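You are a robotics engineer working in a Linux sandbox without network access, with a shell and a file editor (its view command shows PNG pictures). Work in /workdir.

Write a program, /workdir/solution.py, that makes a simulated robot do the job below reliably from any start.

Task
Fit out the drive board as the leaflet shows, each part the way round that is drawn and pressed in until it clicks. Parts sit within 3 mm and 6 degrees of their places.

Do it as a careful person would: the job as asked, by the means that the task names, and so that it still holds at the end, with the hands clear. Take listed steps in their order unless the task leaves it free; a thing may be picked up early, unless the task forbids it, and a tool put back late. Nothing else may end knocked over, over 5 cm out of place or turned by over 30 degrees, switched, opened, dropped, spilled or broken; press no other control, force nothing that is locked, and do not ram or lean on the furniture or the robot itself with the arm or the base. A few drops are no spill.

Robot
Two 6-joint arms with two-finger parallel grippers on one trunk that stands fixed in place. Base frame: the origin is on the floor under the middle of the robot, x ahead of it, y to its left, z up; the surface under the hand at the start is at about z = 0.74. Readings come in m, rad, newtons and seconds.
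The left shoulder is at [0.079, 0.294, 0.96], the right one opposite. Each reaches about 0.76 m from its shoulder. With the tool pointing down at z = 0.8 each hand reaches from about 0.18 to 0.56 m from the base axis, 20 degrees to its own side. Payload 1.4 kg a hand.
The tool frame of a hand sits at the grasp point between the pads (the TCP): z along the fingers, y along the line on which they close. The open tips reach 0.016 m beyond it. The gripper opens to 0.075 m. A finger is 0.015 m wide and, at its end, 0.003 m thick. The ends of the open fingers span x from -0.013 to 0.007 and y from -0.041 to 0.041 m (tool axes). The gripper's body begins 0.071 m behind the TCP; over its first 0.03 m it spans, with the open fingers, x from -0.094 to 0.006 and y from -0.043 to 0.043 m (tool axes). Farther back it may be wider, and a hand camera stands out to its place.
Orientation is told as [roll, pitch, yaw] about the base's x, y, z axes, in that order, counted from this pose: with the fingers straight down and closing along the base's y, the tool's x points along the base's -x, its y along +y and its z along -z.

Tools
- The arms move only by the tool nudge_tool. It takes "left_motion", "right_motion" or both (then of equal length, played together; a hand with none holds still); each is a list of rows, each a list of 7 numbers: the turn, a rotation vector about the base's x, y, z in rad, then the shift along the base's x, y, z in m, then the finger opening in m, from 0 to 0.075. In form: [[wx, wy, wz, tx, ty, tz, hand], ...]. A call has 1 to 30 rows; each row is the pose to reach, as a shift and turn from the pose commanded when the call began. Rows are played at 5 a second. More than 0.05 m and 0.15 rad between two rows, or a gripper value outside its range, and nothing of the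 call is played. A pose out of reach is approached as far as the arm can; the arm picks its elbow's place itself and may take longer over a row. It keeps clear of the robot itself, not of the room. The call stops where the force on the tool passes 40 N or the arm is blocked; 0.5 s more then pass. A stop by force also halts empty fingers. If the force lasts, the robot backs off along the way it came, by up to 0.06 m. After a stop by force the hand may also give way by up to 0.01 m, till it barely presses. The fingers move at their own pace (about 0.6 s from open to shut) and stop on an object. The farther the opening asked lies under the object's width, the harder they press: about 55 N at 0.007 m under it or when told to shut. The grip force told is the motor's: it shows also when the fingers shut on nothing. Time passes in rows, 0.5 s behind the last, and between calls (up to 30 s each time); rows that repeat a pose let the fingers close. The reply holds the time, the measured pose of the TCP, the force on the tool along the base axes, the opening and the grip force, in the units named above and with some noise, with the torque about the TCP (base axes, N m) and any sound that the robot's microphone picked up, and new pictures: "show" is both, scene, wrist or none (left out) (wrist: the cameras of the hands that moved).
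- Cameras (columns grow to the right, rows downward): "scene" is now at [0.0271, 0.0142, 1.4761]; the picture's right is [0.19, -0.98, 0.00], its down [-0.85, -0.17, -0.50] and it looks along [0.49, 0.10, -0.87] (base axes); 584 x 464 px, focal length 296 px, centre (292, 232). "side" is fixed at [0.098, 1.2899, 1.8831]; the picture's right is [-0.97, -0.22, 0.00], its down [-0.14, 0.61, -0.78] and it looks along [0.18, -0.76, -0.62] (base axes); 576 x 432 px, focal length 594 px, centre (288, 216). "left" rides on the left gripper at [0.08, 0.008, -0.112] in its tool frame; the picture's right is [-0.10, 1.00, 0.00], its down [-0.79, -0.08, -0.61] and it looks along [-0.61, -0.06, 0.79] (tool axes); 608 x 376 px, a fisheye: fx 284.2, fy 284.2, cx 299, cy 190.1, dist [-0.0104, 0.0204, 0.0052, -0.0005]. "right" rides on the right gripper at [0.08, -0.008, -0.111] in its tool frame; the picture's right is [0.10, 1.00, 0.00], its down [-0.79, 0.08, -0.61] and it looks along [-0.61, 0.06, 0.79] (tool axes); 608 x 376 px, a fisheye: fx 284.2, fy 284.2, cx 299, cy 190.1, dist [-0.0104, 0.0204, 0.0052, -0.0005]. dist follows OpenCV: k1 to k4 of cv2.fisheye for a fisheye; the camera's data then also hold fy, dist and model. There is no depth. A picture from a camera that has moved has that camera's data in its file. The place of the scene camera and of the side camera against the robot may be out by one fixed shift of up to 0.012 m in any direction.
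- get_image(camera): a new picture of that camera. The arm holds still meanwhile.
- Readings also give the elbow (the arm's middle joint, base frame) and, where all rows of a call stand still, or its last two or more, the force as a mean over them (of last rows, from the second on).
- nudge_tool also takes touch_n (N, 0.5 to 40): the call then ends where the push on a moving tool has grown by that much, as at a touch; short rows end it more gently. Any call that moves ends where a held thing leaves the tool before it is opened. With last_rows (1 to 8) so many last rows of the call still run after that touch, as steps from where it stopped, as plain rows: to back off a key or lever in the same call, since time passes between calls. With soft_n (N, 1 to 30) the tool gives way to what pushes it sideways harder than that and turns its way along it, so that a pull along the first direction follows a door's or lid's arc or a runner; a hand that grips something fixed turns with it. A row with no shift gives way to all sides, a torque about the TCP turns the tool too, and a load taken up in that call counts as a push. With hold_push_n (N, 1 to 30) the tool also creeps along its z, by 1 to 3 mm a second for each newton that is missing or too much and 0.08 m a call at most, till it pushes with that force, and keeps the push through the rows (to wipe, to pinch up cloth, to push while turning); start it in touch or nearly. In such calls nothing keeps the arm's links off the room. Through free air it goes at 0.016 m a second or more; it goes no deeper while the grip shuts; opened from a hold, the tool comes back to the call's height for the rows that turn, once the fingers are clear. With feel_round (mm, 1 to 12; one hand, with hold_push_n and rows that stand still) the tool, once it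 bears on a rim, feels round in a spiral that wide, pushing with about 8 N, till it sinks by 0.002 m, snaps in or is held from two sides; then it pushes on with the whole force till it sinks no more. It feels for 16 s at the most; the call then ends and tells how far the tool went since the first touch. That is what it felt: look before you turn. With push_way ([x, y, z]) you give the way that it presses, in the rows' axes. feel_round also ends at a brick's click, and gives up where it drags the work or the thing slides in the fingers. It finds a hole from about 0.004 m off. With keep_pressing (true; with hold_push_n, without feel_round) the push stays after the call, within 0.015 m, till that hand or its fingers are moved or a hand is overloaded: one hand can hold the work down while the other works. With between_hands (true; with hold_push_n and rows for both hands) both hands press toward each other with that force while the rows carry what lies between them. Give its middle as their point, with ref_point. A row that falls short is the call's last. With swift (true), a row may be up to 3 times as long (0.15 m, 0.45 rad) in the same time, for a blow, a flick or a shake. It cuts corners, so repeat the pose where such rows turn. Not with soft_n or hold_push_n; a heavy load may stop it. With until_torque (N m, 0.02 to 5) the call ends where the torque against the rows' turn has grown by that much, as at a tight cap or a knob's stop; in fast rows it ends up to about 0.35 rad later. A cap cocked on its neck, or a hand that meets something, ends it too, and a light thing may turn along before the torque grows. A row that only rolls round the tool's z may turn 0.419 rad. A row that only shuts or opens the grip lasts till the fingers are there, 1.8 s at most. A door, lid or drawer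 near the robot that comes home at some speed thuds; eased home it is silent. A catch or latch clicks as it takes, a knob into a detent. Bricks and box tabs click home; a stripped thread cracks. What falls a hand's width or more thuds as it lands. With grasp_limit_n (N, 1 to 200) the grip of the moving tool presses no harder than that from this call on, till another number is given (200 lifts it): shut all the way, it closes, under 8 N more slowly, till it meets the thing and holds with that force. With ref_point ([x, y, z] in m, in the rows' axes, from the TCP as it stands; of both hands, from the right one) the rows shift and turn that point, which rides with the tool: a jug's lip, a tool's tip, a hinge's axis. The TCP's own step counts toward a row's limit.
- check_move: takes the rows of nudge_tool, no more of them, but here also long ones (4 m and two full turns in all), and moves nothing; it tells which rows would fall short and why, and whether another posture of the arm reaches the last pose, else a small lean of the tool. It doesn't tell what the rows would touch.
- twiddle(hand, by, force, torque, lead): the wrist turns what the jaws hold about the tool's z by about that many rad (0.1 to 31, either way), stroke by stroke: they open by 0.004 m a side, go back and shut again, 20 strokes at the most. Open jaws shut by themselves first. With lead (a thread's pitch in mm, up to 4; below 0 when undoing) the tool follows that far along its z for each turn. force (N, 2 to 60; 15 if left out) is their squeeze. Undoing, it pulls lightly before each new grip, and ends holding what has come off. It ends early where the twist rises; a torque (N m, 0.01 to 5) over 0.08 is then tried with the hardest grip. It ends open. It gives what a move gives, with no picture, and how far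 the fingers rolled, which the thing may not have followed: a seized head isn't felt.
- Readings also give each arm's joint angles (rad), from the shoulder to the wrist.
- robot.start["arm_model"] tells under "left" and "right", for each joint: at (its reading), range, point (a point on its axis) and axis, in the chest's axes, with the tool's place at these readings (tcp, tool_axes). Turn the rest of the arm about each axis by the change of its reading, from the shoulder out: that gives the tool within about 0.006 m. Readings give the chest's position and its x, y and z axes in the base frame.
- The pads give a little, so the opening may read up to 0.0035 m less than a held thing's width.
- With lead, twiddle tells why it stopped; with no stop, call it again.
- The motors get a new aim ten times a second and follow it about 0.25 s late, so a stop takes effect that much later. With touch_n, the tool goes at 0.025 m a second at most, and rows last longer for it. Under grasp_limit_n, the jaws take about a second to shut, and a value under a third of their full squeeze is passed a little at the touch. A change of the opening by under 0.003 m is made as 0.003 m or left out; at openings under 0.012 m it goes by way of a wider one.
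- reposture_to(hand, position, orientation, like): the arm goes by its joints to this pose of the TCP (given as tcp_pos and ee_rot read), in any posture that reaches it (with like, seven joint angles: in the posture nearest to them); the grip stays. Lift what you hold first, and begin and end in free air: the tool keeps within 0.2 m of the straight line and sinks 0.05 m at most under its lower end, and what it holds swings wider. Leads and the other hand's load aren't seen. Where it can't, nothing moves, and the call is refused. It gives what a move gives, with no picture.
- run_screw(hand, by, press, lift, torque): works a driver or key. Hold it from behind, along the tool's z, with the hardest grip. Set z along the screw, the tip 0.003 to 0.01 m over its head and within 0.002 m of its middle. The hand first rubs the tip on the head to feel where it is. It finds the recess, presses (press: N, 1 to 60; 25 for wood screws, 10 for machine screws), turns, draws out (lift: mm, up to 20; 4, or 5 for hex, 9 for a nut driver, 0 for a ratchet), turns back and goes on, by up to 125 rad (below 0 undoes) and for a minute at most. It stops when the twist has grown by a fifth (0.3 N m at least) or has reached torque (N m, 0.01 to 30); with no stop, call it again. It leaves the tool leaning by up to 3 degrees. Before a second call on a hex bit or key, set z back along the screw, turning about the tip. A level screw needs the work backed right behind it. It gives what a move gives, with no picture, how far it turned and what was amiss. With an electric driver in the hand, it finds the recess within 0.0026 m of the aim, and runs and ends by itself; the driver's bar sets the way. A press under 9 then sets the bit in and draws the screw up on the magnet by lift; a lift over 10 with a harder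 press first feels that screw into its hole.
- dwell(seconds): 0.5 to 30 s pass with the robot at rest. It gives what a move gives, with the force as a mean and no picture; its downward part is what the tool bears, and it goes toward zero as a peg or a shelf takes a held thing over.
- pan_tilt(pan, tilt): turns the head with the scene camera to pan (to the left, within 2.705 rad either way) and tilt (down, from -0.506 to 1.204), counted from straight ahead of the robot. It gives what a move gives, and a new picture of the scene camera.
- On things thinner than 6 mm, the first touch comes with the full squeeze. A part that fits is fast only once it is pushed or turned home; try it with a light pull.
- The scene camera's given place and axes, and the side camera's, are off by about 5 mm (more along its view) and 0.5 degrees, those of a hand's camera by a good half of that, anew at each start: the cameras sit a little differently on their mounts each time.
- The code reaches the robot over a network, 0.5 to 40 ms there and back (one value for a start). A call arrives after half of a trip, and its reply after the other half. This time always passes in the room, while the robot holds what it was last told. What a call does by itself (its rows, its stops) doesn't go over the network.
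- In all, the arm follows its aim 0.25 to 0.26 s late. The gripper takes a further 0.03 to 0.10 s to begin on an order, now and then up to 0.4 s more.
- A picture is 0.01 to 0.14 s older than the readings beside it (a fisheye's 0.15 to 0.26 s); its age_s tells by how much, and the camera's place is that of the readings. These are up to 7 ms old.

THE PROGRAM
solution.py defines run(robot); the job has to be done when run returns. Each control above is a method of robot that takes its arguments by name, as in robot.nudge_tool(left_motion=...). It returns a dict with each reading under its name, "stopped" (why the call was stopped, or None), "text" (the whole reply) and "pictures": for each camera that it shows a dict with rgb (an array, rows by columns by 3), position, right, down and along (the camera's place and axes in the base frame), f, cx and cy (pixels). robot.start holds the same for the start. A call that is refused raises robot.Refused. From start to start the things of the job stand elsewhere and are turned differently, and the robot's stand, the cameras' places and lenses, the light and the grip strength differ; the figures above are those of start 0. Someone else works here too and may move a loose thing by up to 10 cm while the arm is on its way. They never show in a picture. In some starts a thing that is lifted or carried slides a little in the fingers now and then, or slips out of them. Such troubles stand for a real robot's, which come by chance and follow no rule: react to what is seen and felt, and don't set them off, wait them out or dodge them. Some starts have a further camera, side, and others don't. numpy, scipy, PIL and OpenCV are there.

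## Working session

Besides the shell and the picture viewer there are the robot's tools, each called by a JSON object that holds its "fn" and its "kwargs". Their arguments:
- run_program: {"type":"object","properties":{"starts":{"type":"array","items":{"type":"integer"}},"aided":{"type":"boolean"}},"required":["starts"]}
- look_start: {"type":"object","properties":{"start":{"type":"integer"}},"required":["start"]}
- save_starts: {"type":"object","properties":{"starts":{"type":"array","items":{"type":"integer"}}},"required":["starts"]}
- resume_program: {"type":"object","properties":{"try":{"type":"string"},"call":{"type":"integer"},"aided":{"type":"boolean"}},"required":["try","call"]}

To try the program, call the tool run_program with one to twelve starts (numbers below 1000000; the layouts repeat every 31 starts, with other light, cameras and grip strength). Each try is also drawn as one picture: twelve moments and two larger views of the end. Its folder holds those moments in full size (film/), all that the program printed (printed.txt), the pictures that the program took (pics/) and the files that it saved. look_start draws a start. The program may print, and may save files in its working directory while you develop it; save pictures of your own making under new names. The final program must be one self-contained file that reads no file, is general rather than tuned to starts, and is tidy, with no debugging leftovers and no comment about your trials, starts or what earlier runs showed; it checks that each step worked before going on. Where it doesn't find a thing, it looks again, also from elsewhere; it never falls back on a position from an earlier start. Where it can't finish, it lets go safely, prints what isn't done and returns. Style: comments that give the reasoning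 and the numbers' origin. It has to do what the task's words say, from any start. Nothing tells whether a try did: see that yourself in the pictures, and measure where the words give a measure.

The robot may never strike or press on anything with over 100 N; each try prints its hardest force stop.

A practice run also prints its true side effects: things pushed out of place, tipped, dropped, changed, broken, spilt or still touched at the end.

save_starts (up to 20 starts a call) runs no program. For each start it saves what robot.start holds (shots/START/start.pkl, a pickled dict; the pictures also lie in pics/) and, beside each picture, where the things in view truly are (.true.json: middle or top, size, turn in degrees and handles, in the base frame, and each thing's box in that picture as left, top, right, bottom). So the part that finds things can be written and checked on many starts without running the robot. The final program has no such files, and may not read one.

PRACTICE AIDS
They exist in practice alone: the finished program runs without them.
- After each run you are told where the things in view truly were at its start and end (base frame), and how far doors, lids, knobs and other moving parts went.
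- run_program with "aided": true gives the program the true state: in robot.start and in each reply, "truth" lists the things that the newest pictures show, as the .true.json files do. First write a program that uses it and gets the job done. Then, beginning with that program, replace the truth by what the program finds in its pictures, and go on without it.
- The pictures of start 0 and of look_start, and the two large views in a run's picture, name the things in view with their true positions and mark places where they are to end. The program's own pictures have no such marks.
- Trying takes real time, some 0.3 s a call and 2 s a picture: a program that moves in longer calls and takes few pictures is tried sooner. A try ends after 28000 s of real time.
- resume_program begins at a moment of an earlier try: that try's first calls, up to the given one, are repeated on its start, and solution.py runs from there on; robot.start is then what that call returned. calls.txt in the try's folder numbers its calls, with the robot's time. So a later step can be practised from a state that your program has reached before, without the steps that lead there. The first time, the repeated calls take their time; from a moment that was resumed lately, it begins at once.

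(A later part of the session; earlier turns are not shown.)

```bash
cd /workdir && wc -l src/*.py && cat build.sh && cat src/a_geometry.py src/b_shapes.py src/c_models.py
```

```text
    83 src/a_geometry.py
    99 src/b_shapes.py
   157 src/c_models.py
   260 src/d_vision.py
   276 src/e_arm.py
   458 src/f_plan.py
   303 src/g_bench.py
   124 src/h_travel.py
   437 src/i_job.py
    11 src/j_run.py
  2208 total
#!/bin/sh
cd /workdir; cat src/*.py "$@" > solution.py; python3 -m py_compile solution.py
import functools
import itertools
import re

import cv2
import numpy as np
from scipy.ndimage import median_filter, minimum_filter
from scipy.spatial import ConvexHull
from scipy.spatial.distance import cdist
from scipy.spatial.transform import Rotation

MM = 0.001
DEG = np.pi / 180
EX, EY, EZ = np.eye(3)
HALF_TURN = np.diag([-1.0, -1.0, 1.0, 1.0])

# ---------------------------------------------------------------- geometry


def turn(vector):
    return cv2.Rodrigues(np.asarray(vector, float))[0]


def turn_vector(R):
    return Rotation.from_matrix(R[:3, :3]).as_rotvec()


def pose(R=None, p=(0, 0, 0)):
    T = np.eye(4)
    if R is not None:
        T[:3, :3] = R
    T[:3, 3] = p
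    return T


def poses(R, p):
    """A flat stack of poses from stacks of axes and of places that broadcast against each other."""
    T = np.zeros((*np.broadcast_shapes(R.shape[:-2], p.shape[:-1]), 4, 4))
    T[..., :3, :3], T[..., :3, 3], T[..., 3, 3] = R, p, 1
    return T.reshape(-1, 4, 4)


def inverse(T):
    return pose(T[:3, :3].T, -T[:3, :3].T @ T[:3, 3])


def carry(T, points):
    return np.asarray(points, float) @ T[:3, :3].T + T[:3, 3]


def carry_all(stack, points):
    stack = np.float32(stack)
    return np.float32(points) @ stack[:, :3, :3].transpose(0, 2, 1) + stack[:, None, :3, 3]


def turned(T, vector, about):
    """T turned about a point of the outer frame."""
    return pose(turn(vector), about) @ shifted(T, -about)


def shifted(T, by):
    return pose(T[:3, :3], T[:3, 3] + by)


def twisted(T, twist):
    """T turned by twist[:3] about its own origin and shifted by twist[3:], both in the outer frame."""
    return pose(turn(twist[:3]) @ T[:3, :3], T[:3, 3] + twist[3:])


def twist_between(A, B):
    return np.r_[turn_vector(B[:3, :3] @ A[:3, :3].T), B[:3, 3] - A[:3, 3]]


def gap(A, B):
    """Distance (m) and angle (rad) between two poses."""
    twist = twist_between(A, B)
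    return np.linalg.norm(twist[3:]), np.linalg.norm(twist[:3])


def unit(v):
    return v / (np.linalg.norm(v, axis=-1, keepdims=True) + 1e-12)


# ---------------------------------------------------------------- shapes made of convex solids

# Typical colours (RGB) of each material on upright faces and on top, in pictures that are balanced on the bench mat.
COLOURS = dict(
    mat=((90, 110, 100), (132, 157, 144)), pcb=((31, 60, 42), (52, 106, 72)), black=((16, 18, 16), (31, 31, 31)),
    grey=((22, 25, 22), (62, 63, 62)), steel=((86, 92, 87), (155, 158, 152)), white=((88, 92, 80), (200, 197, 190)),
    red=((88, 35, 31), (144, 55, 53)), purple=((41, 30, 60), (81, 60, 116)), yellow=((98, 82, 24), (220, 195, 50)),
    green=((30, 75, 41), (64, 165, 90)), blue=((27, 50, 86), (72, 120, 200)), orange=((90, 46, 22), (219, 112, 57)),
    gold=((82, 68, 28), (145, 120, 47)), navy=((29, 38, 56), (43, 55, 82)), pink=((94, 57, 59), (185, 131, 140)),
    socket=((18, 55, 25), (70, 140, 88)), finger=((44, 45, 44), (52, 53, 52)), wire=((60, 25, 22), (108, 55, 46)),
    blade=((70, 75, 71), (135, 139, 134)))
MATERIALS = list(COLOURS)
# A face is a material on an upright side (even numbers) or on top (odd ones).
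PALETTE = np.array(list(COLOURS.values()), float).reshape(-1, 3)
MAT_SHADE, MAT_FACE, PCB_FACE = 0, 1, 3


def looks_of(material):
    """A material's side and top as usual, and in two rarer looks: tops glare in the lamp, and metal mirrors what is near."""
    side, top = np.array(COLOURS[material], float)
    if material == "blade":
        return [side, 0.35 * side, 0.9 * PALETTE[MAT_FACE]], [top, 0.35 * top, top + 85]
    if material in ("steel", "gold"):
        return [side, (side + COLOURS["mat"][1]) / 2, 0.9 * PALETTE[MAT_FACE]], [top, top + 50, (250, 250, 245)]
    glare = 0 if material in ("mat", "finger") else 35
    return [side] * 3, [top, top + glare, top + 2.3 * glare]


LOOKS = np.array([looks_of(material) for material in MATERIALS]).reshape(-1, 3, 3)
LOOK_ODDS = np.float32([1, 0.7, 0.5])


class Solid:
    """The convex hull of some points (mm), with its face planes and its sharp edges (m)."""

    def __init__(self, points, material, edges=True):
        self.points = np.asarray(points, float) * MM
        self.material = MATERIALS.index(material)
        equations = ConvexHull(self.points).equations
        self.planes = equations[np.unique(equations.round(5) + 0.0, axis=0, return_index=True)[1]]
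        self.centre = self.points.mean(0)
        self.radius = np.linalg.norm(self.points - self.centre, axis=1).max()
        on = np.abs(self.points @ self.planes[:, :3].T + self.planes[:, 3]) < 1e-7
        pairs = itertools.combinations(range(len(self.points)), 2)
        self.edges = [(i, j) for i, j in pairs if edges and (on[i] & on[j]).sum() >= 2]


def box(xs, ys, zs, material, edges=True):
    """A box from its ranges in mm; a single number stands for that width about zero."""
    spans = [(-s / 2, s / 2) if np.isscalar(s) else s for s in (xs, ys, zs)]
    return Solid(list(itertools.product(*spans)), material, edges)


def about(middle, width):
    return middle - width / 2, middle + width / 2


class Shape:
    """A rigid set of solids, with points spread along their edges for fitting to pictures."""

    def __init__(self, solids, spacing=1.5):
        self.solids = solids
        self.corners = np.vstack([s.points for s in solids])
        self.centres = np.array([s.centre for s in solids])
        self.radii = np.array([s.radius for s in solids])
        rows = [np.zeros((0, 7))]
        for k, s in enumerate(solids):
            for i, j in s.edges:
                a, b = s.points[i], s.points[j]
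                n = int(min(np.linalg.norm(b - a) / (spacing * MM), 60))
                f = (np.arange(n)[:, None] + 1) / (n + 1)
                rows.append(np.c_[a + f * (b - a), np.tile(unit(b - a), (n, 1)), np.full(n, k)])
        rows = np.vstack(rows)
        self.edge_points, self.edge_ways, self.edge_solid = rows[:, :3], rows[:, 3:6], rows[:, 6].astype(int)


def cast(scene, origin, rays):
    """First hits of unit rays on a list of (shape, pose): depth, thing, solid, material and face normal."""
    n = len(rays)
    depth, normal = np.full(n, np.inf), np.zeros((n, 3))
    thing, solid, material = np.full((3, n), -1)
    for number, (shape, T) in enumerate(scene):
        o, d = (origin - T[:3, 3]) @ T[:3, :3], rays @ T[:3, :3]
        to = shape.centres - o
        reach = np.sqrt(np.maximum((to ** 2).sum(1) - shape.radii ** 2, 0))
        near = to @ d.T >= np.where(reach > 0, reach, -np.inf)[:, None]
        for k in np.flatnonzero(near.any(1)):
            s, idx = shape.solids[k], np.flatnonzero(near[k])
            rate = s.planes[:, :3] @ d[idx].T + 1e-15
            t = -(s.planes[:, :3] @ o + s.planes[:, 3])[:, None] / rate
            enter = np.where(rate < 0, t, -np.inf)
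            first = enter.max(0)
            hit = (first < np.where(rate > 0, t, np.inf).min(0)) & (first > 0) & (first < depth[idx])
            idx = idx[hit]
            depth[idx], thing[idx], solid[idx], material[idx] = first[hit], number, k, s.material
            normal[idx] = s.planes[enter[:, hit].argmax(0), :3] @ T[:3, :3].T
    return depth, thing, solid, material, normal


# ---------------------------------------------------------------- the things of the job
# All sizes are in mm and were measured on close pictures. The board's frame has its origin in the middle of the
# circuit board's top, x to the back, y to the left. A part's frame lies under its pins, turned as the leaflet draws it.

BENCH = 0.74
BOARD_HEIGHT = 28 * MM


def finger_solids(side, rings):
    """A finger with its pad in the plane y = 0, from rings of (z, thickness, front x, back x) in the tool's frame."""
    corners = [[(x, side * y, z) for x in (front, back) for y in (0, thick)] for z, thick, front, back in rings]
    return [Solid(a + b, "finger") for a, b in zip(corners, corners[1:])]


# The fingers as the hand's own camera sees their outline.
SEEN_RINGS = [(16, 1.8, 6.5, -6.9), (-12, 6.8, 6.5, -27.3), (-50, 22.7, 6.5, -49.9)]
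SEEN_FINGERS = {side: Shape(finger_solids(side, SEEN_RINGS)
                            + [box((-94, 6.5), sorted((0, 25 * side)), (-100, -50.01), "finger", edges=False)])
                for side in (1, -1)}
SEEN_PALM = Shape([box((-94, 6.5), 86, (-100, -62), "finger", edges=False)])


def seen_hand(T, opening):
    return [(SEEN_FINGERS[side], T @ pose(p=EY * side * opening / 2)) for side in (1, -1)] + [(SEEN_PALM, T)]


def both_fingers(opening):
    return Shape([Solid(s.points / MM + EY * side * opening / 2 / MM, "finger", bool(s.edges))
                  for side in (1, -1) for s in SEEN_FINGERS[side].solids] + SEEN_PALM.solids)


def resting_poses(shape, weight_centre):
    """The poses in which a shape lies still on a level top, with the angle (rad) that it takes to tip each over."""
    hull, rests = ConvexHull(shape.corners), []
    for plane in hull.equations[np.unique(hull.equations.round(4) + 0.0, axis=0, return_index=True)[1]]:
        R = Rotation.align_vectors([-EZ], [plane[:3]])[0].as_matrix()
        points = (shape.corners - weight_centre) @ R.T
        height = -points[:, 2].min()
        foot = points[points[:, 2] < 1e-6 - height, :2]
        tip = np.arctan2(-ConvexHull(foot, qhull_options="QJ").equations[:, 2].max(), height)
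        if tip > 7 * DEG:
            rests.append((pose(R, EZ * height - R @ weight_centre), tip))
    return rests


class Kind:
    """A kind of thing: its shape, the colour that gives it away, and how it may be held.

    A grip is a block of the part, the axis (0: x, 1: y, 2: z) along which the jaws close on it, and its cost for
    plugging in: best are jaws that close across the slot, for they centre the part where it matters. A grip
    without that cost is over the pins, and only good for moving the part on the bench.
    """

    def __init__(self, name, colour, solids, weight_centre=(0, 0, 0), grips=(), either_way=False):
        self.name, self.colour, self.shape = name, colour, Shape(solids, 1.0 if grips else 2.0)
        self.grips, self.either_way = grips, either_way
        self.middle = (self.shape.corners.min(0) + self.shape.corners.max(0)) / 2
        self.radius = np.linalg.norm(self.shape.corners - self.middle, axis=1).max()
        self.weight_centre = np.array(weight_centre) * MM
        self.rests = resting_poses(self.shape, self.weight_centre) if grips else [(np.eye(4), 1.0)]
        # A part that is the same either way round looks alike on opposite sides.
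        self.distinct_rests = [(T, tip) for T, tip in self.rests if not either_way or T[2, :2].sum() > -0.1]


def driver(colour, length, sink_material, height):
    sink, plate = box(20, 20, (10.6, height), sink_material), box(length, 30, (9, 10.6), colour)
    pins = length / 2 - 6
    solids = [sink, plate, box(about(length / 2 - 3.5, 4.3), 22.4, (10.6, 10.65), "white"),
              box(about(pins, 4.9), 24, (0, 9), "black"), box(about(-pins, 4.9), 16, (0, 9), "black")]
    return Kind(colour + " driver", colour, solids, (0, 0, height / 2), [(sink, 0, 0.2), (sink, 1, 0)])


def fuse(colour):
    solids = [box(29, 8.8, (12, 30.3), colour), box(30, 10, (30.3, 34), colour)]
    solids += [box(about(x, 7.5), 1, (0, 12), "blade") for x in (-8.15, 8.15)]
    body = box(30, 10, (12, 34), colour)
    grips = [(body, 0, 2), (body, 1, 0), (box(22, 10, (0, 34), colour), 2, None)]
    return Kind(colour + " fuse", colour, solids, (0, 0, 22), grips, True)


def relay():
    body = box(28, 28, (11, 36), "grey")
    solids = [box(27.2, 27.2, (11.3, 35.8), "grey"), box(22.2, 6.2, (35.8, 35.85), "steel")]  # its edges are rounded
    solids += [box(about(x, 6.1), about(y, 0.8), (0, 11), "gold") for x in (-8.2, 8.2) for y in (-8.6, 8.6)]
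    return Kind("relay", "grey", solids, (0, 0, 22), [(body, 0, 0.8), (body, 1, 0), (box(22, 18, (0, 36), "grey"), 2, None)], True)


def jumper():
    body = box(22, 14, (9.4, 26.2), "orange")
    solids = [body, box(16.2, 8, (0, 9.4), "orange"), box(14, 3, (26.2, 34), "wire", edges=False)]
    return Kind("loop jumper", "orange", solids, (0, 0, 16), [(body, 0, 0.8), (body, 1, 0)], True)


def card():
    cover = box((-8, -0.8), 44, (24, 54), "steel")
    solids = [cover, box(1.6, 80, (8, 56), "navy"), box((0.8, 3.8), 44, (24, 54), "black"),
              box(1.6, about(-6, 57), (0, 8), "gold")]
    return Kind("processor card", "navy", solids, (-2, 0, 35), [(cover, 1, 0), (box((-8, 3.8), 44, (24, 54), "steel"), 0, 0)])


CARD, RELAY, JUMPER = card(), relay(), jumper()
RED, PURPLE = driver("red", 40, "black", 30.6), driver("purple", 34, "steel", 25.6)
BLUE, GREEN, YELLOW = fuse("blue"), fuse("green"), fuse("yellow")

STAND = Kind("card stand", "pink", [box(44, 84, (0, 5), "pink"), box(12, about(-6.4, 66), (5, 16), "pink")])
IN_STAND = pose(p=EZ * 8 * MM)
HOLDER = Kind("fuse holder", "pink", [box(184, 48, (0, 5), "pink"), box(about(69, 16), 26, (5, 15), "pink")]
              + [box(about(x, 16), 36, (5, 20), "pink") for x in (-69, -23, 23)])
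TRAY = Kind("scrap tray", "red", [box(144, 94, (0, 3), "red", edges=False)]
            + [box(150, about(y, 3), (0, 28), "red") for y in (-48.5, 48.5)]
            + [box(about(x, 3), 94, (0, 28), "red") for x in (-73.5, 73.5)], either_way=True)


class Seat:
    """A place on the board: the kind that goes there, its pose when home, and how deep the socket is."""

    def __init__(self, name, kind, x, y, z, mouth):
        self.name, self.kind, self.T, self.depth = name, kind, pose(p=np.array([x, y, z]) * MM), (mouth - z) * MM


# The leaflet's steps 2 to 7. Within a step, the places farthest from the side that the hand comes from are first.
STEPS = [
    [Seat("CPU", CARD, 74.1, 0, 1.5, 9.5)],
    [Seat(f"axis {3 - k}", RED, 18, 20 + 40 * k, 0, 5.3) for k in range(3)],
    [Seat(f"axis {4 + k}", PURPLE, 18, -20 - 40 * k, 0, 5.3) for k in range(3)],
    [Seat("fuse", kind, -55, y, 1.7, 13.7) for kind, y in ((BLUE, 48), (GREEN, 76), (YELLOW, 104))],
    [Seat("brake", RELAY, -55, -2, 1.65, 12.65), Seat("power", RELAY, -55, -50, 1.65, 12.65)],
    [Seat("stop loop", JUMPER, -55, -100, 0.3, 9.7)],
]
SEATS = [seat for step in STEPS for seat in step]


def board_shape():
    solids = [box(184, 250, (-1.6, 0), "pcb"), box(191.4, 257.4, (-28, -2.7), "steel"),
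              box(about(74.1, 9.1), about(-6.07, 62.1), (0, 9.5), "white"),
              box(about(77, 12), (-117, -73), (0, 15), "black", edges=False)]
    for x, side in itertools.product((-70, 70), (1, -1)):
        solids += [box(about(x, 22), about(138 * side, 20), (-28, -25), "steel", edges=False),
                   box(about(x, 10), about(140 * side, 10), (-25, -19), "steel", edges=False)]
    for seat in SEATS:
        x, y = seat.T[:2, 3] / MM
        if seat.kind in (RED, PURPLE):
            pins = 14 if seat.kind is RED else 11
            solids += [box(about(x + a, 9.3), about(y, w), (0, 5.3), "black") for a, w in ((pins, 28.35), (-pins, 20.35))]
        elif seat.kind is RELAY:
            solids += [box(about(x, 31.8), about(y, 31.8), (0, 12.65), "grey")]
        elif seat.kind is JUMPER:
            solids += [box(about(x, 20.8), about(y, 13), (0, 9.7), "socket"), box(about(x, 17), about(y, 9), (1, 9.75), "black")]
        elif seat.kind is not CARD:
            solids += [box(about(x, 33.7), about(y, 12.85), (0, 13.7), "grey"),
                       box(about(-81, 10.2), about(y, 20.4), (-1, 0.05), seat.kind.colour)]
    return Shape(solids, 2.0)


BOARD = board_shape()
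```

```bash
cd /workdir && cat src/d_vision.py
```

```text
# ---------------------------------------------------------------- pictures and fitting


def tone(rgb):
    """Log colour as (lightness, red-green, blue-green). Lightness counts less, since shade changes it."""
    c = np.log(np.maximum(rgb, 0) + 14.0)
    return np.stack([0.2 * c.sum(-1), c[..., 0] - c[..., 1], c[..., 2] - c[..., 1]], -1)


class View:
    """One picture with its lens and the camera's pose in the world."""

    def __init__(self, picture, T=None, gain=None):
        self.raw = np.asarray(picture["rgb"], np.float32)
        self.reliable_gain, self.gain = gain is not None, np.ones(3) if gain is None else gain
        self.rgb = self.raw * np.float32(self.gain)
        self.f = np.array([picture["f"], picture.get("fy", picture["f"])])
        self.c = np.array([picture["cx"], picture["cy"]]) - 0.5
        self.k = picture.get("dist")
        self.told = pose(np.c_[picture["right"], picture["down"], picture["along"]], picture["position"])
        self.told[:3, :3] = Rotation.from_matrix(self.told[:3, :3]).as_matrix()
        self.T = self.told if T is None else T
        self.hand = []  # the gripper's own shapes, in the camera's frame

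    def bend(self, angle):
        a, k = angle ** 2, self.k
        return angle * (1 + a * (k[0] + a * (k[1] + a * (k[2] + a * k[3]))))

    def pixels(self, points):
        """Pixels of points that are given in the camera's frame."""
        if self.k is None:
            return self.c + self.f * points[..., :2] / np.maximum(points[..., 2:], 1e-6)
        r = np.hypot(points[..., :1], points[..., 1:2]) + 1e-12
        return self.c + self.f * points[..., :2] / r * self.bend(np.arctan2(r, points[..., 2:]))

    def project(self, points):
        return self.pixels((np.asarray(points, float) - self.T[:3, 3]) @ self.T[:3, :3])

    def rays(self, uv):
        xy = (np.reshape(uv, (-1, 2)) - self.c) / self.f
        if self.k is None:
            return unit(np.c_[xy, np.ones(len(xy))]) @ self.T[:3, :3].T
        r = np.linalg.norm(xy, axis=1, keepdims=True) + 1e-12
        table = np.linspace(0, 1.5, 600)
        angle = np.interp(r, self.bend(table), table)
        return np.c_[xy / r * np.sin(angle), np.cos(angle)] @ self.T[:3, :3].T

    def on_plane(self, uv, z):
        d = self.rays(uv)
        return self.T[:3, 3] + d * ((z - self.T[2, 3]) / np.minimum(d[:, 2:], -1e-3))

    def shows(self, uv, margin=3):
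        """Whether pixels lie in the picture and, for a fisheye, in its lit circle (1.03 focal lengths)."""
        size = np.array(self.rgb.shape[1::-1])
        inside = ((uv > margin) & (uv < size - 1 - margin)).all(-1)
        return inside if self.k is None else inside & (np.linalg.norm(uv - self.c, axis=-1) < 1.03 * self.f[0] - margin)

    def sample(self, uv, image=None):
        flat = np.float32(uv).reshape(-1, 2)
        count = len(flat)
        flat = np.vstack([flat, np.zeros((256 - count % 256, 2), np.float32)]).reshape(-1, 256, 2)
        out = cv2.remap(self.rgb if image is None else image, flat, None, cv2.INTER_CUBIC)
        return out.reshape(flat.shape[0] * 256, -1)[:count].reshape(*np.shape(uv)[:-1], -1)

    def with_hand(self, scene):
        return list(scene) + [(shape, self.T @ T) for shape, T in self.hand]


def painted(material, normal):
    """Expected colours of faces in each of their looks, between those of a side and those of a top."""
    up = np.clip(normal[..., 2:, None], 0, 1)
    return LOOKS[2 * material] * (1 - up) + LOOKS[2 * material + 1] * up


class Edges:
    """Where a shape's visible edges may lie in a picture: a few candidates on the normal of each edge point."""

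    def __init__(self, view, shape, T, others, reach):
        self.view = view
        points, ways = carry(T, shape.edge_points), shape.edge_ways @ T[:3, :3].T
        uv = view.project(points)
        along = view.project(points + 0.2 * MM * ways) - uv
        keep = np.flatnonzero(view.shows(uv, 4) & (np.linalg.norm(along, axis=1) > 0.03))
        uv, across = uv[keep], unit(along[keep])[:, ::-1] * [1, -1]
        # Rays to both sides tell what an edge parts. Edges with another within 1.6 px blur into it and are left out.
        probes = uv[:, None] + across[:, None] * np.array([-1.6, -0.15, 0.15, 1.6])[:, None]
        hits = cast(view.with_hand([(shape, T)] + list(others)), view.T[:3, 3], view.rays(probes))
        depth, thing, solid, material, normal = (h.reshape(len(keep), 4, *h.shape[1:]) for h in hits)
        alike = (material[:, 1:] == material[:, :-1]) & (np.abs(np.diff(normal, axis=1)).sum(-1) < 0.3)
        distance = np.linalg.norm(points[keep] - view.T[:3, 3], axis=1)[:, None]
        own = (thing == 0) & (solid == shape.edge_solid[keep, None]) & (np.abs(depth - distance) < 0.012 * distance)
        hidden = (depth[:, 1:3] < 0.988 * distance).any(1)
        good = alike[:, 0] & alike[:, 2] & ~alike[:, 1] & own[:, 1:3].any(1) & ~hidden
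        self.index = keep[good]
        self.points, self.uv, self.across = shape.edge_points[self.index], uv[good], across[good]
        material, normal = material[good, 1:3], normal[good, 1:3]
        self.crease = material[:, 0] == material[:, 1]
        self.offset, self.worth = self.search(material, tone(painted(material, normal)), reach)

    def search(self, material, expected, reach, most=3):
        if not len(self.uv):
            return np.zeros((2, 0, most))
        s = np.arange(-reach - 2, reach + 2.1, 0.5)
        line = self.uv[:, None] + self.across[:, None] * s[:, None]
        side = self.across[:, None, ::-1] * [0.8, -0.8]
        profile = self.view.sample(np.stack([line - side, line, line + side])).mean(0)
        step = np.linalg.norm(profile[:, 5:-3] - profile[:, 3:-5], axis=-1)
        low = np.linalg.norm(profile[:, 4:-4] - profile[:, 2:-6], axis=-1)
        high = np.linalg.norm(profile[:, 6:-2] - profile[:, 4:-4], axis=-1)
        peak = (step >= low) & (step > high)
        offset = s[4:-4] + 0.25 * (low - high) / np.minimum(low + high - 2 * step, -1e-6) * peak
        # An edge counts by its contrast and by how much more each side looks like its own face than the other side does.
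        sides = tone(np.stack([profile[:, 1:-7], profile[:, 7:-1]]))
        misses = sides[:, None, None] - np.float32(expected).transpose(1, 2, 0, 3)[None, :, :, :, None]
        miss = (np.sqrt(np.einsum("...k,...k", misses, misses)) + 0.2 * (1 - LOOK_ODDS)[:, None, None]).min(2)
        known = (material >= 0).T[:, :, None]
        better = (known[0] * (miss[1, 0] - miss[0, 0]) + known[1] * (miss[0, 1] - miss[1, 1])) / known.sum(0)
        worst = np.maximum(known[0] * miss[0, 0], known[1] * miss[1, 1])
        order = np.where(self.crease[:, None], 0.4, 1 / (1 + np.exp(-np.clip(better / 0.05, -20, 20))))
        worth = peak * step ** 2 / (step ** 2 + 14 ** 2) * order / (1 + (worst / 0.6) ** 4)
        best = np.argsort(-worth / (1 + (offset / (reach + 1)) ** 2), axis=1)[:, :most]
        return np.take_along_axis(offset, best, 1), np.take_along_axis(worth, best, 1)

    def travel(self, T):
        """How far (px) the edge points have moved along their normals with the shape at pose T."""
        return ((self.view.project(carry(T, self.points)) - self.uv) * self.across).sum(1)

    def match(self, T, spread):
        """For each edge point the way (px) to its likeliest candidate, and that candidate's weight."""
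        miss = self.offset - self.travel(T)[:, None]
        weight = self.worth / (1 + (miss / spread) ** 2) ** 2
        best = weight.argmax(1)[:, None]
        return np.take_along_axis(miss, best, 1)[:, 0], np.take_along_axis(weight, best, 1)[:, 0]


class Fit:
    """A fitted pose, the share of visible edge points that found their edge, their number, and the pose's information."""

    def __init__(self, T, share, count, information):
        self.T, self.share, self.count, self.information = T, share, count, information


def stiffness(turns, shifts, R=np.eye(3)):
    """Information matrix of a pose that is known to these deviations (degrees, mm) along the axes of R."""
    frame = np.kron(np.eye(2), R[:3, :3])
    deviation = np.r_[np.broadcast_to(turns, 3) * DEG, np.broadcast_to(shifts, 3) * MM]
    return frame @ np.diag(deviation ** -2.0) @ frame.T


def fit_edges(views, shape, T, prior, others=(), reaches=(6, 3), anchor=None):
    """Move a shape till its edges lie on those in the pictures; the prior holds it toward the anchor."""
    anchor = T if anchor is None else anchor
    for reach in reaches:
        found = [Edges(view, shape, T, others, reach) for view in views]
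        slopes = [np.stack([e.travel(twisted(T, 1e-4 * d)) for d in np.eye(6)], 1) / 1e-4 for e in found]
        J = np.vstack(slopes)
        for spread in np.geomspace(reach, 0.7, 8):
            miss, weight = np.hstack([e.match(T, spread) for e in found])
            # Neighbouring points share their errors, so each is taken as good to about a pixel only.
            information = J.T @ (J * weight[:, None])
            step = np.linalg.solve(information + prior, J.T @ (weight * miss) + prior @ twist_between(T, anchor))
            T = twisted(T, step)
    weight = np.hstack([e.match(T, 1.0)[1] for e in found])
    sharp = ~np.hstack([e.crease for e in found])
    return Fit(T, weight[sharp].sum() / max(sharp.sum(), 8), int(sharp.sum()), information)


def usual_colour(colours):
    """The commonest colour among samples, by a mean shift from their median."""
    tones = tone(colours)
    middle = np.median(tones, 0)
    for width in (0.25, 0.18, 0.12, 0.09, 0.07, 0.07):
        weight = np.exp(-0.5 * (((tones - middle) / [2, 1, 1] / width) ** 2).sum(1)) + 1e-12
        middle = weight @ tones / weight.sum()
    return weight @ colours / weight.sum()


def tone_scale(face, colour):
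    """The matrix that turns a miss in tone from a face's colour into deviations.

    Gloss and the camera's saturation change a colour's strength by a quarter, its hue much less. Dark faces are noisy,
    and light differs most on metal and on sides. The mat is the colour that pictures are balanced on.
    """
    _, a, b = tone(colour)
    strength, noise = np.hypot(a, b), 2.5 / (colour.mean() + 14)
    light = 0.2 if MATERIALS[face // 2] in ("steel", "gold", "black", "finger") or face % 2 == 0 else 0.16
    spread = (light, 0.06, 0.04) if face <= MAT_FACE else (light, 0.035 + noise + 0.27 * strength, 0.035 + noise + 0.08 * strength)
    c, s = unit(np.array([a + 1e-6, b]))
    return np.array([[1, 0, 0], [0, c, s], [0, -s, c]]) / np.array(spread)[:, None]


LOOK_TONES = np.float32(tone(LOOKS))
LOOK_SCALES = np.float32([[tone_scale(face, colour) for colour in looks] for face, looks in enumerate(LOOKS)])


def likeness(tones, face):
    """How much (0 to 1) some tones look like a face."""
    misses = [(tones - usual) @ scale.T for usual, scale in zip(LOOK_TONES[face], LOOK_SCALES[face])]
    return np.maximum.reduce([odds * np.exp(-0.5 * np.einsum("...k,...k", m, m)) for odds, m in zip(LOOK_ODDS, misses)])


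def ordinariness(tones, faces):
    """How much pixels look like the mat, lit or in shade, or like whatever else is known to be there."""
    result = np.maximum(likeness(tones, MAT_FACE), likeness(tones, MAT_SHADE))
    for face in np.unique(faces[faces > MAT_FACE]):
        where = faces == face
        result[where] = np.maximum(result[where], likeness(tones[where], face))
    return result


def faces_of(hits):
    return np.where(hits[3] >= 0, 2 * hits[3] + (hits[4][:, 2] > 0.5), -1)


class Patch:
    """A square piece of a picture round a point, for laying drawings of a shape over it at every shift up to a reach."""

    def __init__(self, view, point, radius, reach, others=(), size=22):
        self.view, self.point = view, point
        distance = np.linalg.norm(point - view.T[:3, 3])
        per_metre = view.f[0] / distance * (1.15 if view.k is not None else 1.35)
        self.stride = max(1.0, radius * per_metre / size)
        inner, self.play = (int(r * per_metre / self.stride) + 1 for r in (radius, reach))
        steps = np.arange(-inner - self.play, inner + self.play + 1) * self.stride
        self.centre = view.project(point)
        uv = self.centre + np.stack(np.meshgrid(steps, steps), -1)
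        self.tones = tone(view.sample(uv, cv2.GaussianBlur(view.rgb, (0, 0), 0.3 * self.stride)))
        self.rays = view.rays(uv[self.play:-self.play, self.play:-self.play])
        self.side = 2 * inner + 1
        hits = cast(view.with_hand(others), view.T[:3, 3], view.rays(uv))
        behind = faces_of(hits).reshape(uv.shape[:2])
        self.open = view.shows(uv, 1) & (hits[0].reshape(uv.shape[:2]) > distance - 0.3 * radius)
        self.without, self.evidence = ordinariness(self.tones, behind), {}

    def best(self, shape, T):
        """The best shift for a shape at a pose: the evidence for it there (log odds times pixels), and its pixel."""
        faces = faces_of(cast([(shape, T)], self.view.T[:3, 3], self.rays)).reshape(self.side, self.side)
        total = np.zeros((2 * self.play + 1,) * 2, np.float32)
        for face in np.unique(faces[faces >= 0]):
            if face not in self.evidence:
                odds = (likeness(self.tones, face) + 0.04) / (self.without + 0.1)
                self.evidence[face] = np.float32(np.log(odds) * self.open)
            total += cv2.matchTemplate(self.evidence[face], np.float32(faces == face), cv2.TM_CCORR)
        _, score, _, at = cv2.minMaxLoc(total)
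        return score / max((faces >= 0).sum(), 1), score * self.stride ** 2, self.centre + (np.array(at) - self.play) * self.stride

    def slide(self, shape, T):
        """As best, but with the pose slid level to where it fits."""
        mean, score, pixel = self.best(shape, T)
        return mean, score, shifted(T, self.view.on_plane(pixel, self.point[2])[0] - self.point)

    def preference(self, shape, A, B):
        """How much better pose A explains the colours than pose B, where both cover the picture."""
        inner = np.s_[self.play:-self.play, self.play:-self.play]
        hits = [cast([(shape, T)], self.view.T[:3, 3], self.rays) for T in (A, B)]
        misses = [((tone(painted(h[3], h[4])[:, 0]) - self.tones[inner].reshape(-1, 3)) ** 2).sum(1) for h in hits]
        both = (hits[0][3] >= 0) & (hits[1][3] >= 0) & self.open[inner].ravel()
        return (misses[1] - misses[0])[both].sum() * self.stride ** 2
```

```bash
cd /workdir && cat src/e_arm.py
```

```text
# ---------------------------------------------------------------- the arms
# Lengths and joint ranges are those of robot.start["arm_model"]. Joints are counted here as: swing of the arm's
# plane, shoulder, elbow, wrist pitch, wrist yaw and roll.

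SIDES = dict(left=1, right=-1)
DOWN = np.diag([-1.0, 1.0, -1.0])
UPPER_ARM, FOREARM, FOREARM_BEND = 0.264, np.hypot(0.245, 0.06), np.arctan2(0.06, 0.245)
LINKS = np.array([(0, 0, 0), (0.02, 0, 0), (0, 0, UPPER_ARM), (0.245, 0, 0.06), (0, 0, -0.074), (0, 0, 0)])
AXES = np.array([EZ, EY, EY, EY, EX, EZ])
ZEROS = np.array([0, 0, np.pi / 2, np.pi / 2, 0, 0])
WRIST_TO_TOOL = pose(DOWN, (-0.044, 0, -0.1663))
LOWEST = np.array([-2.58, -1.535, FOREARM_BEND, -1.535, -1.535, -2.059])
HIGHEST = np.array([2.58, 2.059, 3.054, 1.535, 1.535, 2.059])
# Rough masses (kg) and their places in each link. They only give the pattern of the sag, whose size is fitted.
MASSES = np.array([0, 1.24, 0.85, 0.46, 0.35, 0.6])
MASS_PLACES = np.array([(0, 0, 0), (0, 0, 0.13), (0.12, 0, 0.055), (0.02, 0, -0.05), (0, 0, -0.03), (0, 0, -0.085)])
# Torque per angle (N m / rad) by which a joint is held off its aim, from the readings while pressing on the board.
JOINT_STIFFNESS = np.array([370, 370, 370, 12, 12, 12])
WIDEST = 0.075


def shoulder(side):
    return np.array([0.06, 0.3 * side, 0.96])


def aimed(heading, lean):
    """The tool's axes with the fingers leaning from straight down toward the heading, camera underneath."""
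    return turn(EZ * heading) @ turn(-EY * lean) @ DOWN


def attitudes(headings, leans, rolls=(0,)):
    """The same for all pairings of some angles (degrees), and rolled about the fingers."""
    return np.array([aimed(h * DEG, a * DEG) @ turn(EZ * r * DEG) for h, a, r in itertools.product(headings, leans, rolls)])


def outward(side, point):
    """The turn that points the base's x from a shoulder toward a point."""
    x, y, _ = point - shoulder(side)
    return turn(EZ * np.arctan2(y, x))


def link_frames(side, q):
    frames = [pose(p=shoulder(side))]
    for link, axis, angle in zip(LINKS, AXES, q - ZEROS):
        frames.append(frames[-1] @ pose(turn(axis * angle), link))
    return np.array(frames[1:] + [frames[-1] @ WRIST_TO_TOOL])


def joints_for(side, T):
    """Joint angles for a tool pose or a stack of them. Beyond its reach the elbow comes out straight."""
    wrist = T @ inverse(WRIST_TO_TOOL)
    x, y, z = np.moveaxis(wrist[..., :3, 3] - shoulder(side), -1, 0)
    swing = np.arctan2(y, x)
    c, s = np.cos(swing)[..., None], np.sin(swing)[..., None]
    out, across = c * wrist[..., 0, :] + s * wrist[..., 1, :], c * wrist[..., 1, :] - s * wrist[..., 0, :]
    pitch = np.arctan2(out[..., 2], wrist[..., 2, 2])
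    r, z = np.hypot(x, y) - 0.02 + 0.074 * np.sin(pitch), z + 0.074 * np.cos(pitch)
    bend = np.arccos(np.clip((r * r + z * z - UPPER_ARM ** 2 - FOREARM ** 2) / (2 * UPPER_ARM * FOREARM), -1, 1))
    lift = np.arctan2(r, z) - np.arctan2(FOREARM * np.sin(bend), UPPER_ARM + FOREARM * np.cos(bend))
    elbow = bend + FOREARM_BEND
    return np.stack([swing, lift, elbow, pitch + np.pi - lift - elbow,
                     np.arcsin(np.clip(-across[..., 2], -1, 1)), np.arctan2(across[..., 0], across[..., 1])], -1)


def slack(q):
    """How far (rad) a posture is from the nearest joint stop. The elbow counts from 0.3 rad short of straight."""
    return np.minimum(q - LOWEST - [0, 0, 0.3, 0, 0, 0], HIGHEST - q).min(-1)


class Errors:
    """How one arm's true tool pose differs from its readings, learnt from its camera's views of the board.

    Each joint has an offset, a sag under its load, play that the load takes up, and a scale error. The arm's foot may
    be shifted, and the tool a little shifted and turned on the wrist.
    """

    USUAL = np.r_[np.zeros(6), 0, 0.0005, 0.0005, 0.0045, 0.0125, 0, np.zeros(21)]
    SPREAD = np.r_[0.02, 0.02, 0.02, 0.04, 0.04, 0.04, 1e-6, 0.001, 0.001, 0.004, 0.006, 0.006, np.full(6, 0.003),
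                   np.full(6, 0.003), 0.008, 0.008, 0.003, np.full(3, 0.005), np.full(3, 0.0007)]
    # What the model leaves unexplained, from one posture to the next.
    SCATTER = np.diag(np.r_[np.full(3, 0.15 * DEG), np.full(3, 0.5 * MM)] ** 2)

    def __init__(self, side):
        self.side, self.values, self.sights = side, self.USUAL.copy(), []
        self.covariance = np.diag(self.SPREAD ** 2)

    def posture(self, reading):
        """The joint angles of a reading, and what each of a joint's four errors is multiplied with there."""
        q = joints_for(self.side, reading)
        frames = link_frames(self.side, q)[:6]
        places = np.array([carry(F, p) for F, p in zip(frames, MASS_PLACES)])
        loads = np.array([np.cross(-9.81 * MASSES[j:] @ (places[j:] - F[:3, 3]), EZ) @ F[:3, :3] @ AXES[j]
                          for j, F in enumerate(frames)])
        return q, np.array([np.ones(6), loads, np.tanh(loads / 0.1), q - [0, 0.7, 1.6, 0.3, 0, 0]])

    def predict(self, q, factors):
        """The true tool pose, and its twist for a change of each value."""
        frames = link_frames(self.side, q + (self.values[:24].reshape(4, 6) * factors).sum(0))
        T = frames[6] @ pose(turn(self.values[27:30]), self.values[30:])
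        axes = np.einsum("jab,jb->ja", frames[:6, :3, :3], AXES)
        by_joint = np.c_[axes, np.cross(axes, T[:3, 3] - frames[:6, :3, 3])].T
        slopes = np.hstack([by_joint * f for f in factors] + [np.eye(6)[:, 3:], np.kron(np.eye(2), T[:3, :3])])
        return shifted(T, self.values[24:27]), slopes

    def true(self, reading):
        return self.predict(*self.posture(reading))[0]

    def doubt(self, reading):
        slopes = self.predict(*self.posture(reading))[1]
        return slopes @ self.covariance @ slopes.T + self.SCATTER

    def joints_for(self, tools):
        """Roughly what the joints read at a true pose, or at a stack of them."""
        return joints_for(self.side, pose(p=-self.values[24:27]) @ tools) - self.values[:6]

    def reading_for(self, T):
        reading = link_frames(self.side, self.joints_for(T))[6]
        for _ in range(3):
            reading = twisted(reading, twist_between(self.true(reading), T))
        return reading

    def learn(self, reading, T, covariance):
        """Take in one more measured tool pose and fit the values again; sights that don't agree count less."""
        self.sights.append((*self.posture(reading), T, np.linalg.inv(covariance + self.SCATTER)))
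        for attempt in range(3):
            normal, pull = np.diag(self.SPREAD ** -2.0), (self.USUAL - self.values) / self.SPREAD ** 2
            for q, factors, seen, weight in self.sights:
                predicted, slopes = self.predict(q, factors)
                miss = twist_between(predicted, seen)
                weight = weight / (1 + (attempt > 0) * miss @ weight @ miss / 25)
                normal, pull = normal + slopes.T @ weight @ slopes, pull + slopes.T @ weight @ miss
            self.covariance = np.linalg.inv(normal)
            self.values = self.values + self.covariance @ pull


class Trouble(Exception):
    """A step didn't go as planned; the caller looks again and tries anew."""


def between(A, B, step=0.04):
    """Poses from A to B in steps that a row may take."""
    twist = twist_between(A, B)
    count = int(max(np.linalg.norm(twist[3:]) / step, np.linalg.norm(twist[:3]) / (3 * step))) + 1
    return [twisted(A, twist * (k + 1) / count) for k in range(count)]


class Arm:
    """One arm. Poses that come in and go out are true ones; readings stay inside."""

    def __init__(self, robot, name):
        self.robot, self.name, self.side = robot, name, SIDES[name]
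        self.errors, self.other = Errors(self.side), None
        self.jaws, self.gain, self.clicked, self.hindered = WIDEST, None, False, False
        self.local = np.zeros(6)  # what the newest picture adds to the learnt errors; good near this posture only
        # The thing in the jaws, the tool's pose in that thing's frame, the width held, and the planned hold's number.
        self.load = self.hold = self.width = self.meant = None
        self.take(robot.start)
        self.aim = self.reading  # the reading that the present command would lead to in free air
        self.mount = inverse(self.reading) @ View(robot.start["pictures"][name]).told

    def take(self, reply):
        self.reply = reply
        R = Rotation.from_euler("xyz", reply[self.name + "_ee_rot"]).as_matrix() @ DOWN
        self.reading = pose(R, reply[self.name + "_tcp_pos"])
        self.opening = reply[self.name + "_width"]

    @property
    def T(self):
        return twisted(self.errors.true(self.reading), self.local)

    @property
    def load_pose(self):
        return self.T @ inverse(self.hold)

    @property
    def has_lost_load(self):
        return self.load is not None and self.opening < self.width - 4 * MM

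    def check_load(self):
        if self.has_lost_load:
            raise Trouble(f"the {self.load.kind.name} has slipped out of the {self.name} hand")

    def reading_for(self, T):
        return self.errors.reading_for(twisted(T, -self.local))

    def ease(self, tools):
        """The slack of the posture for each of some true poses. The joints' stops are at their readings."""
        return slack(self.errors.joints_for(tools))

    def play(self, aims, jaws=None, **options):
        self.jaws = self.jaws if jaws is None else float(np.clip(jaws, 0, WIDEST))
        rows = [[*map(float, twist_between(self.aim, T)), self.jaws] for T in aims]
        reply = self.robot.nudge_tool(**{self.name + "_motion": rows}, **options)
        self.take(reply)
        self.other.take(reply)
        self.clicked |= "snap" in str(reply.get("heard"))
        # A row that the arm can't reach ends the call, and only the reply's text tells so.
        short = re.search(r"out of reach.*?row (\d+)", reply["text"])
        self.hindered |= bool(short)
        self.aim = self.reading if reply["stopped"] else [self.aim, *aims][int(short[1]) - 1 if short else -1]

    def wait(self, rows=1, jaws=None, **options):
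        self.play([self.aim] * rows, jaws, **options)

    def follow(self, readings, jaws=None):
        """Go through poses in free air. Counting the rows from the last reading takes out the arm's droop."""
        while len(readings):
            self.aim = self.reading
            readings = between(self.aim, readings[0], 0.045) + readings[1:]
            angles = np.array([gap(self.aim, T)[1] for T in readings[:30]])
            count = (np.cumsum(angles > 1.6) == 0).sum()
            self.play(readings[:count], jaws)
            self.check_load()
            distance, angle = gap(self.reading, readings[count - 1])
            if self.reply["stopped"] or distance > 0.025 or angle > 0.12:
                raise Trouble(f"the {self.name} arm fell short of its way")
            readings = readings[count:]

    def go(self, T, step=0.04, within=0.01, jaws=None):
        """A straight move in free air. Corrections go 0.7 of the way only, as joints that break loose overshoot."""
        target = self.reading_for(T)
        self.follow(between(self.reading, target, step), jaws)
        for _ in range(3):
            distance, angle = gap(self.reading, target)
            if distance > within or angle > 12 * within:
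                self.follow([twisted(self.reading, 0.7 * twist_between(self.reading, target))])

    def back_off(self, way, step=0.015):
        """A straight move out of a contact, where the arm may lag behind its command."""
        self.play(between(self.aim, shifted(self.reading, way), step))

    def bearing(self, reading, point, force):
        """The aim at which the arm, held at that reading, pushes straight down through a point of the tool's frame.

        The wrist is thirty times softer than the big joints, so an aim straight below would wind it up and tilt the
        part. Each joint is instead aimed ahead by its share of the load.
        """
        q = joints_for(self.side, reading)
        frames = link_frames(self.side, q)[:6]
        levers = np.cross(np.einsum("jab,jb->ja", frames[:, :3, :3], AXES), carry(reading, point) - frames[:, :3, 3])
        return link_frames(self.side, q - force * levers[:, 2] / JOINT_STIFFNESS)[6]

    def press(self, home, point, forces):
        """Push toward a pose, harder step by step, till something clicks; then ease off."""
        home, force = self.reading_for(home), 0
        for most in forces:
            here = shifted(home, EZ * (self.reading[2, 3] - 2 * MM - home[2, 3]))
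            ramp = [self.bearing(here, point, f) for f in np.arange(most, force - 1, -3)[::-1]]
            self.play(between(self.aim, ramp[0], 0.01) + ramp[1:] + ramp[-1:] * 2)
            force = most
            if self.clicked or self.hindered or self.reply["stopped"]:
                break
        rest = home if self.clicked else shifted(home, EZ * max(self.reading[2, 3] + 3 * MM - home[2, 3], 0))
        self.play(between(self.aim, rest, 0.015))

    def picture(self):
        """A view from the hand's camera. One row of rest first, as the picture is 0.26 s older than the readings."""
        self.wait(show="wrist")
        self.check_load()
        view = View(self.reply["pictures"][self.name], gain=self.gain)
        view.reading, view.opening = self.reading, self.opening
        self.place(view)
        return view

    def place(self, view):
        view.T = twisted(self.errors.true(view.reading), self.local) @ self.mount
        view.hand = seen_hand(inverse(self.mount), view.opening)

    def fit_mount(self, views):
        """The camera sits a few millimetres off its given place. Its own open fingers show where."""
        for view in views:
            view.T, view.hand = self.mount, []
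        fingers = both_fingers(views[0].opening)
        self.mount = inverse(fit_edges(views, fingers, np.eye(4), stiffness(0.05, 3), (), (12, 6, 3)).T) @ self.mount
```

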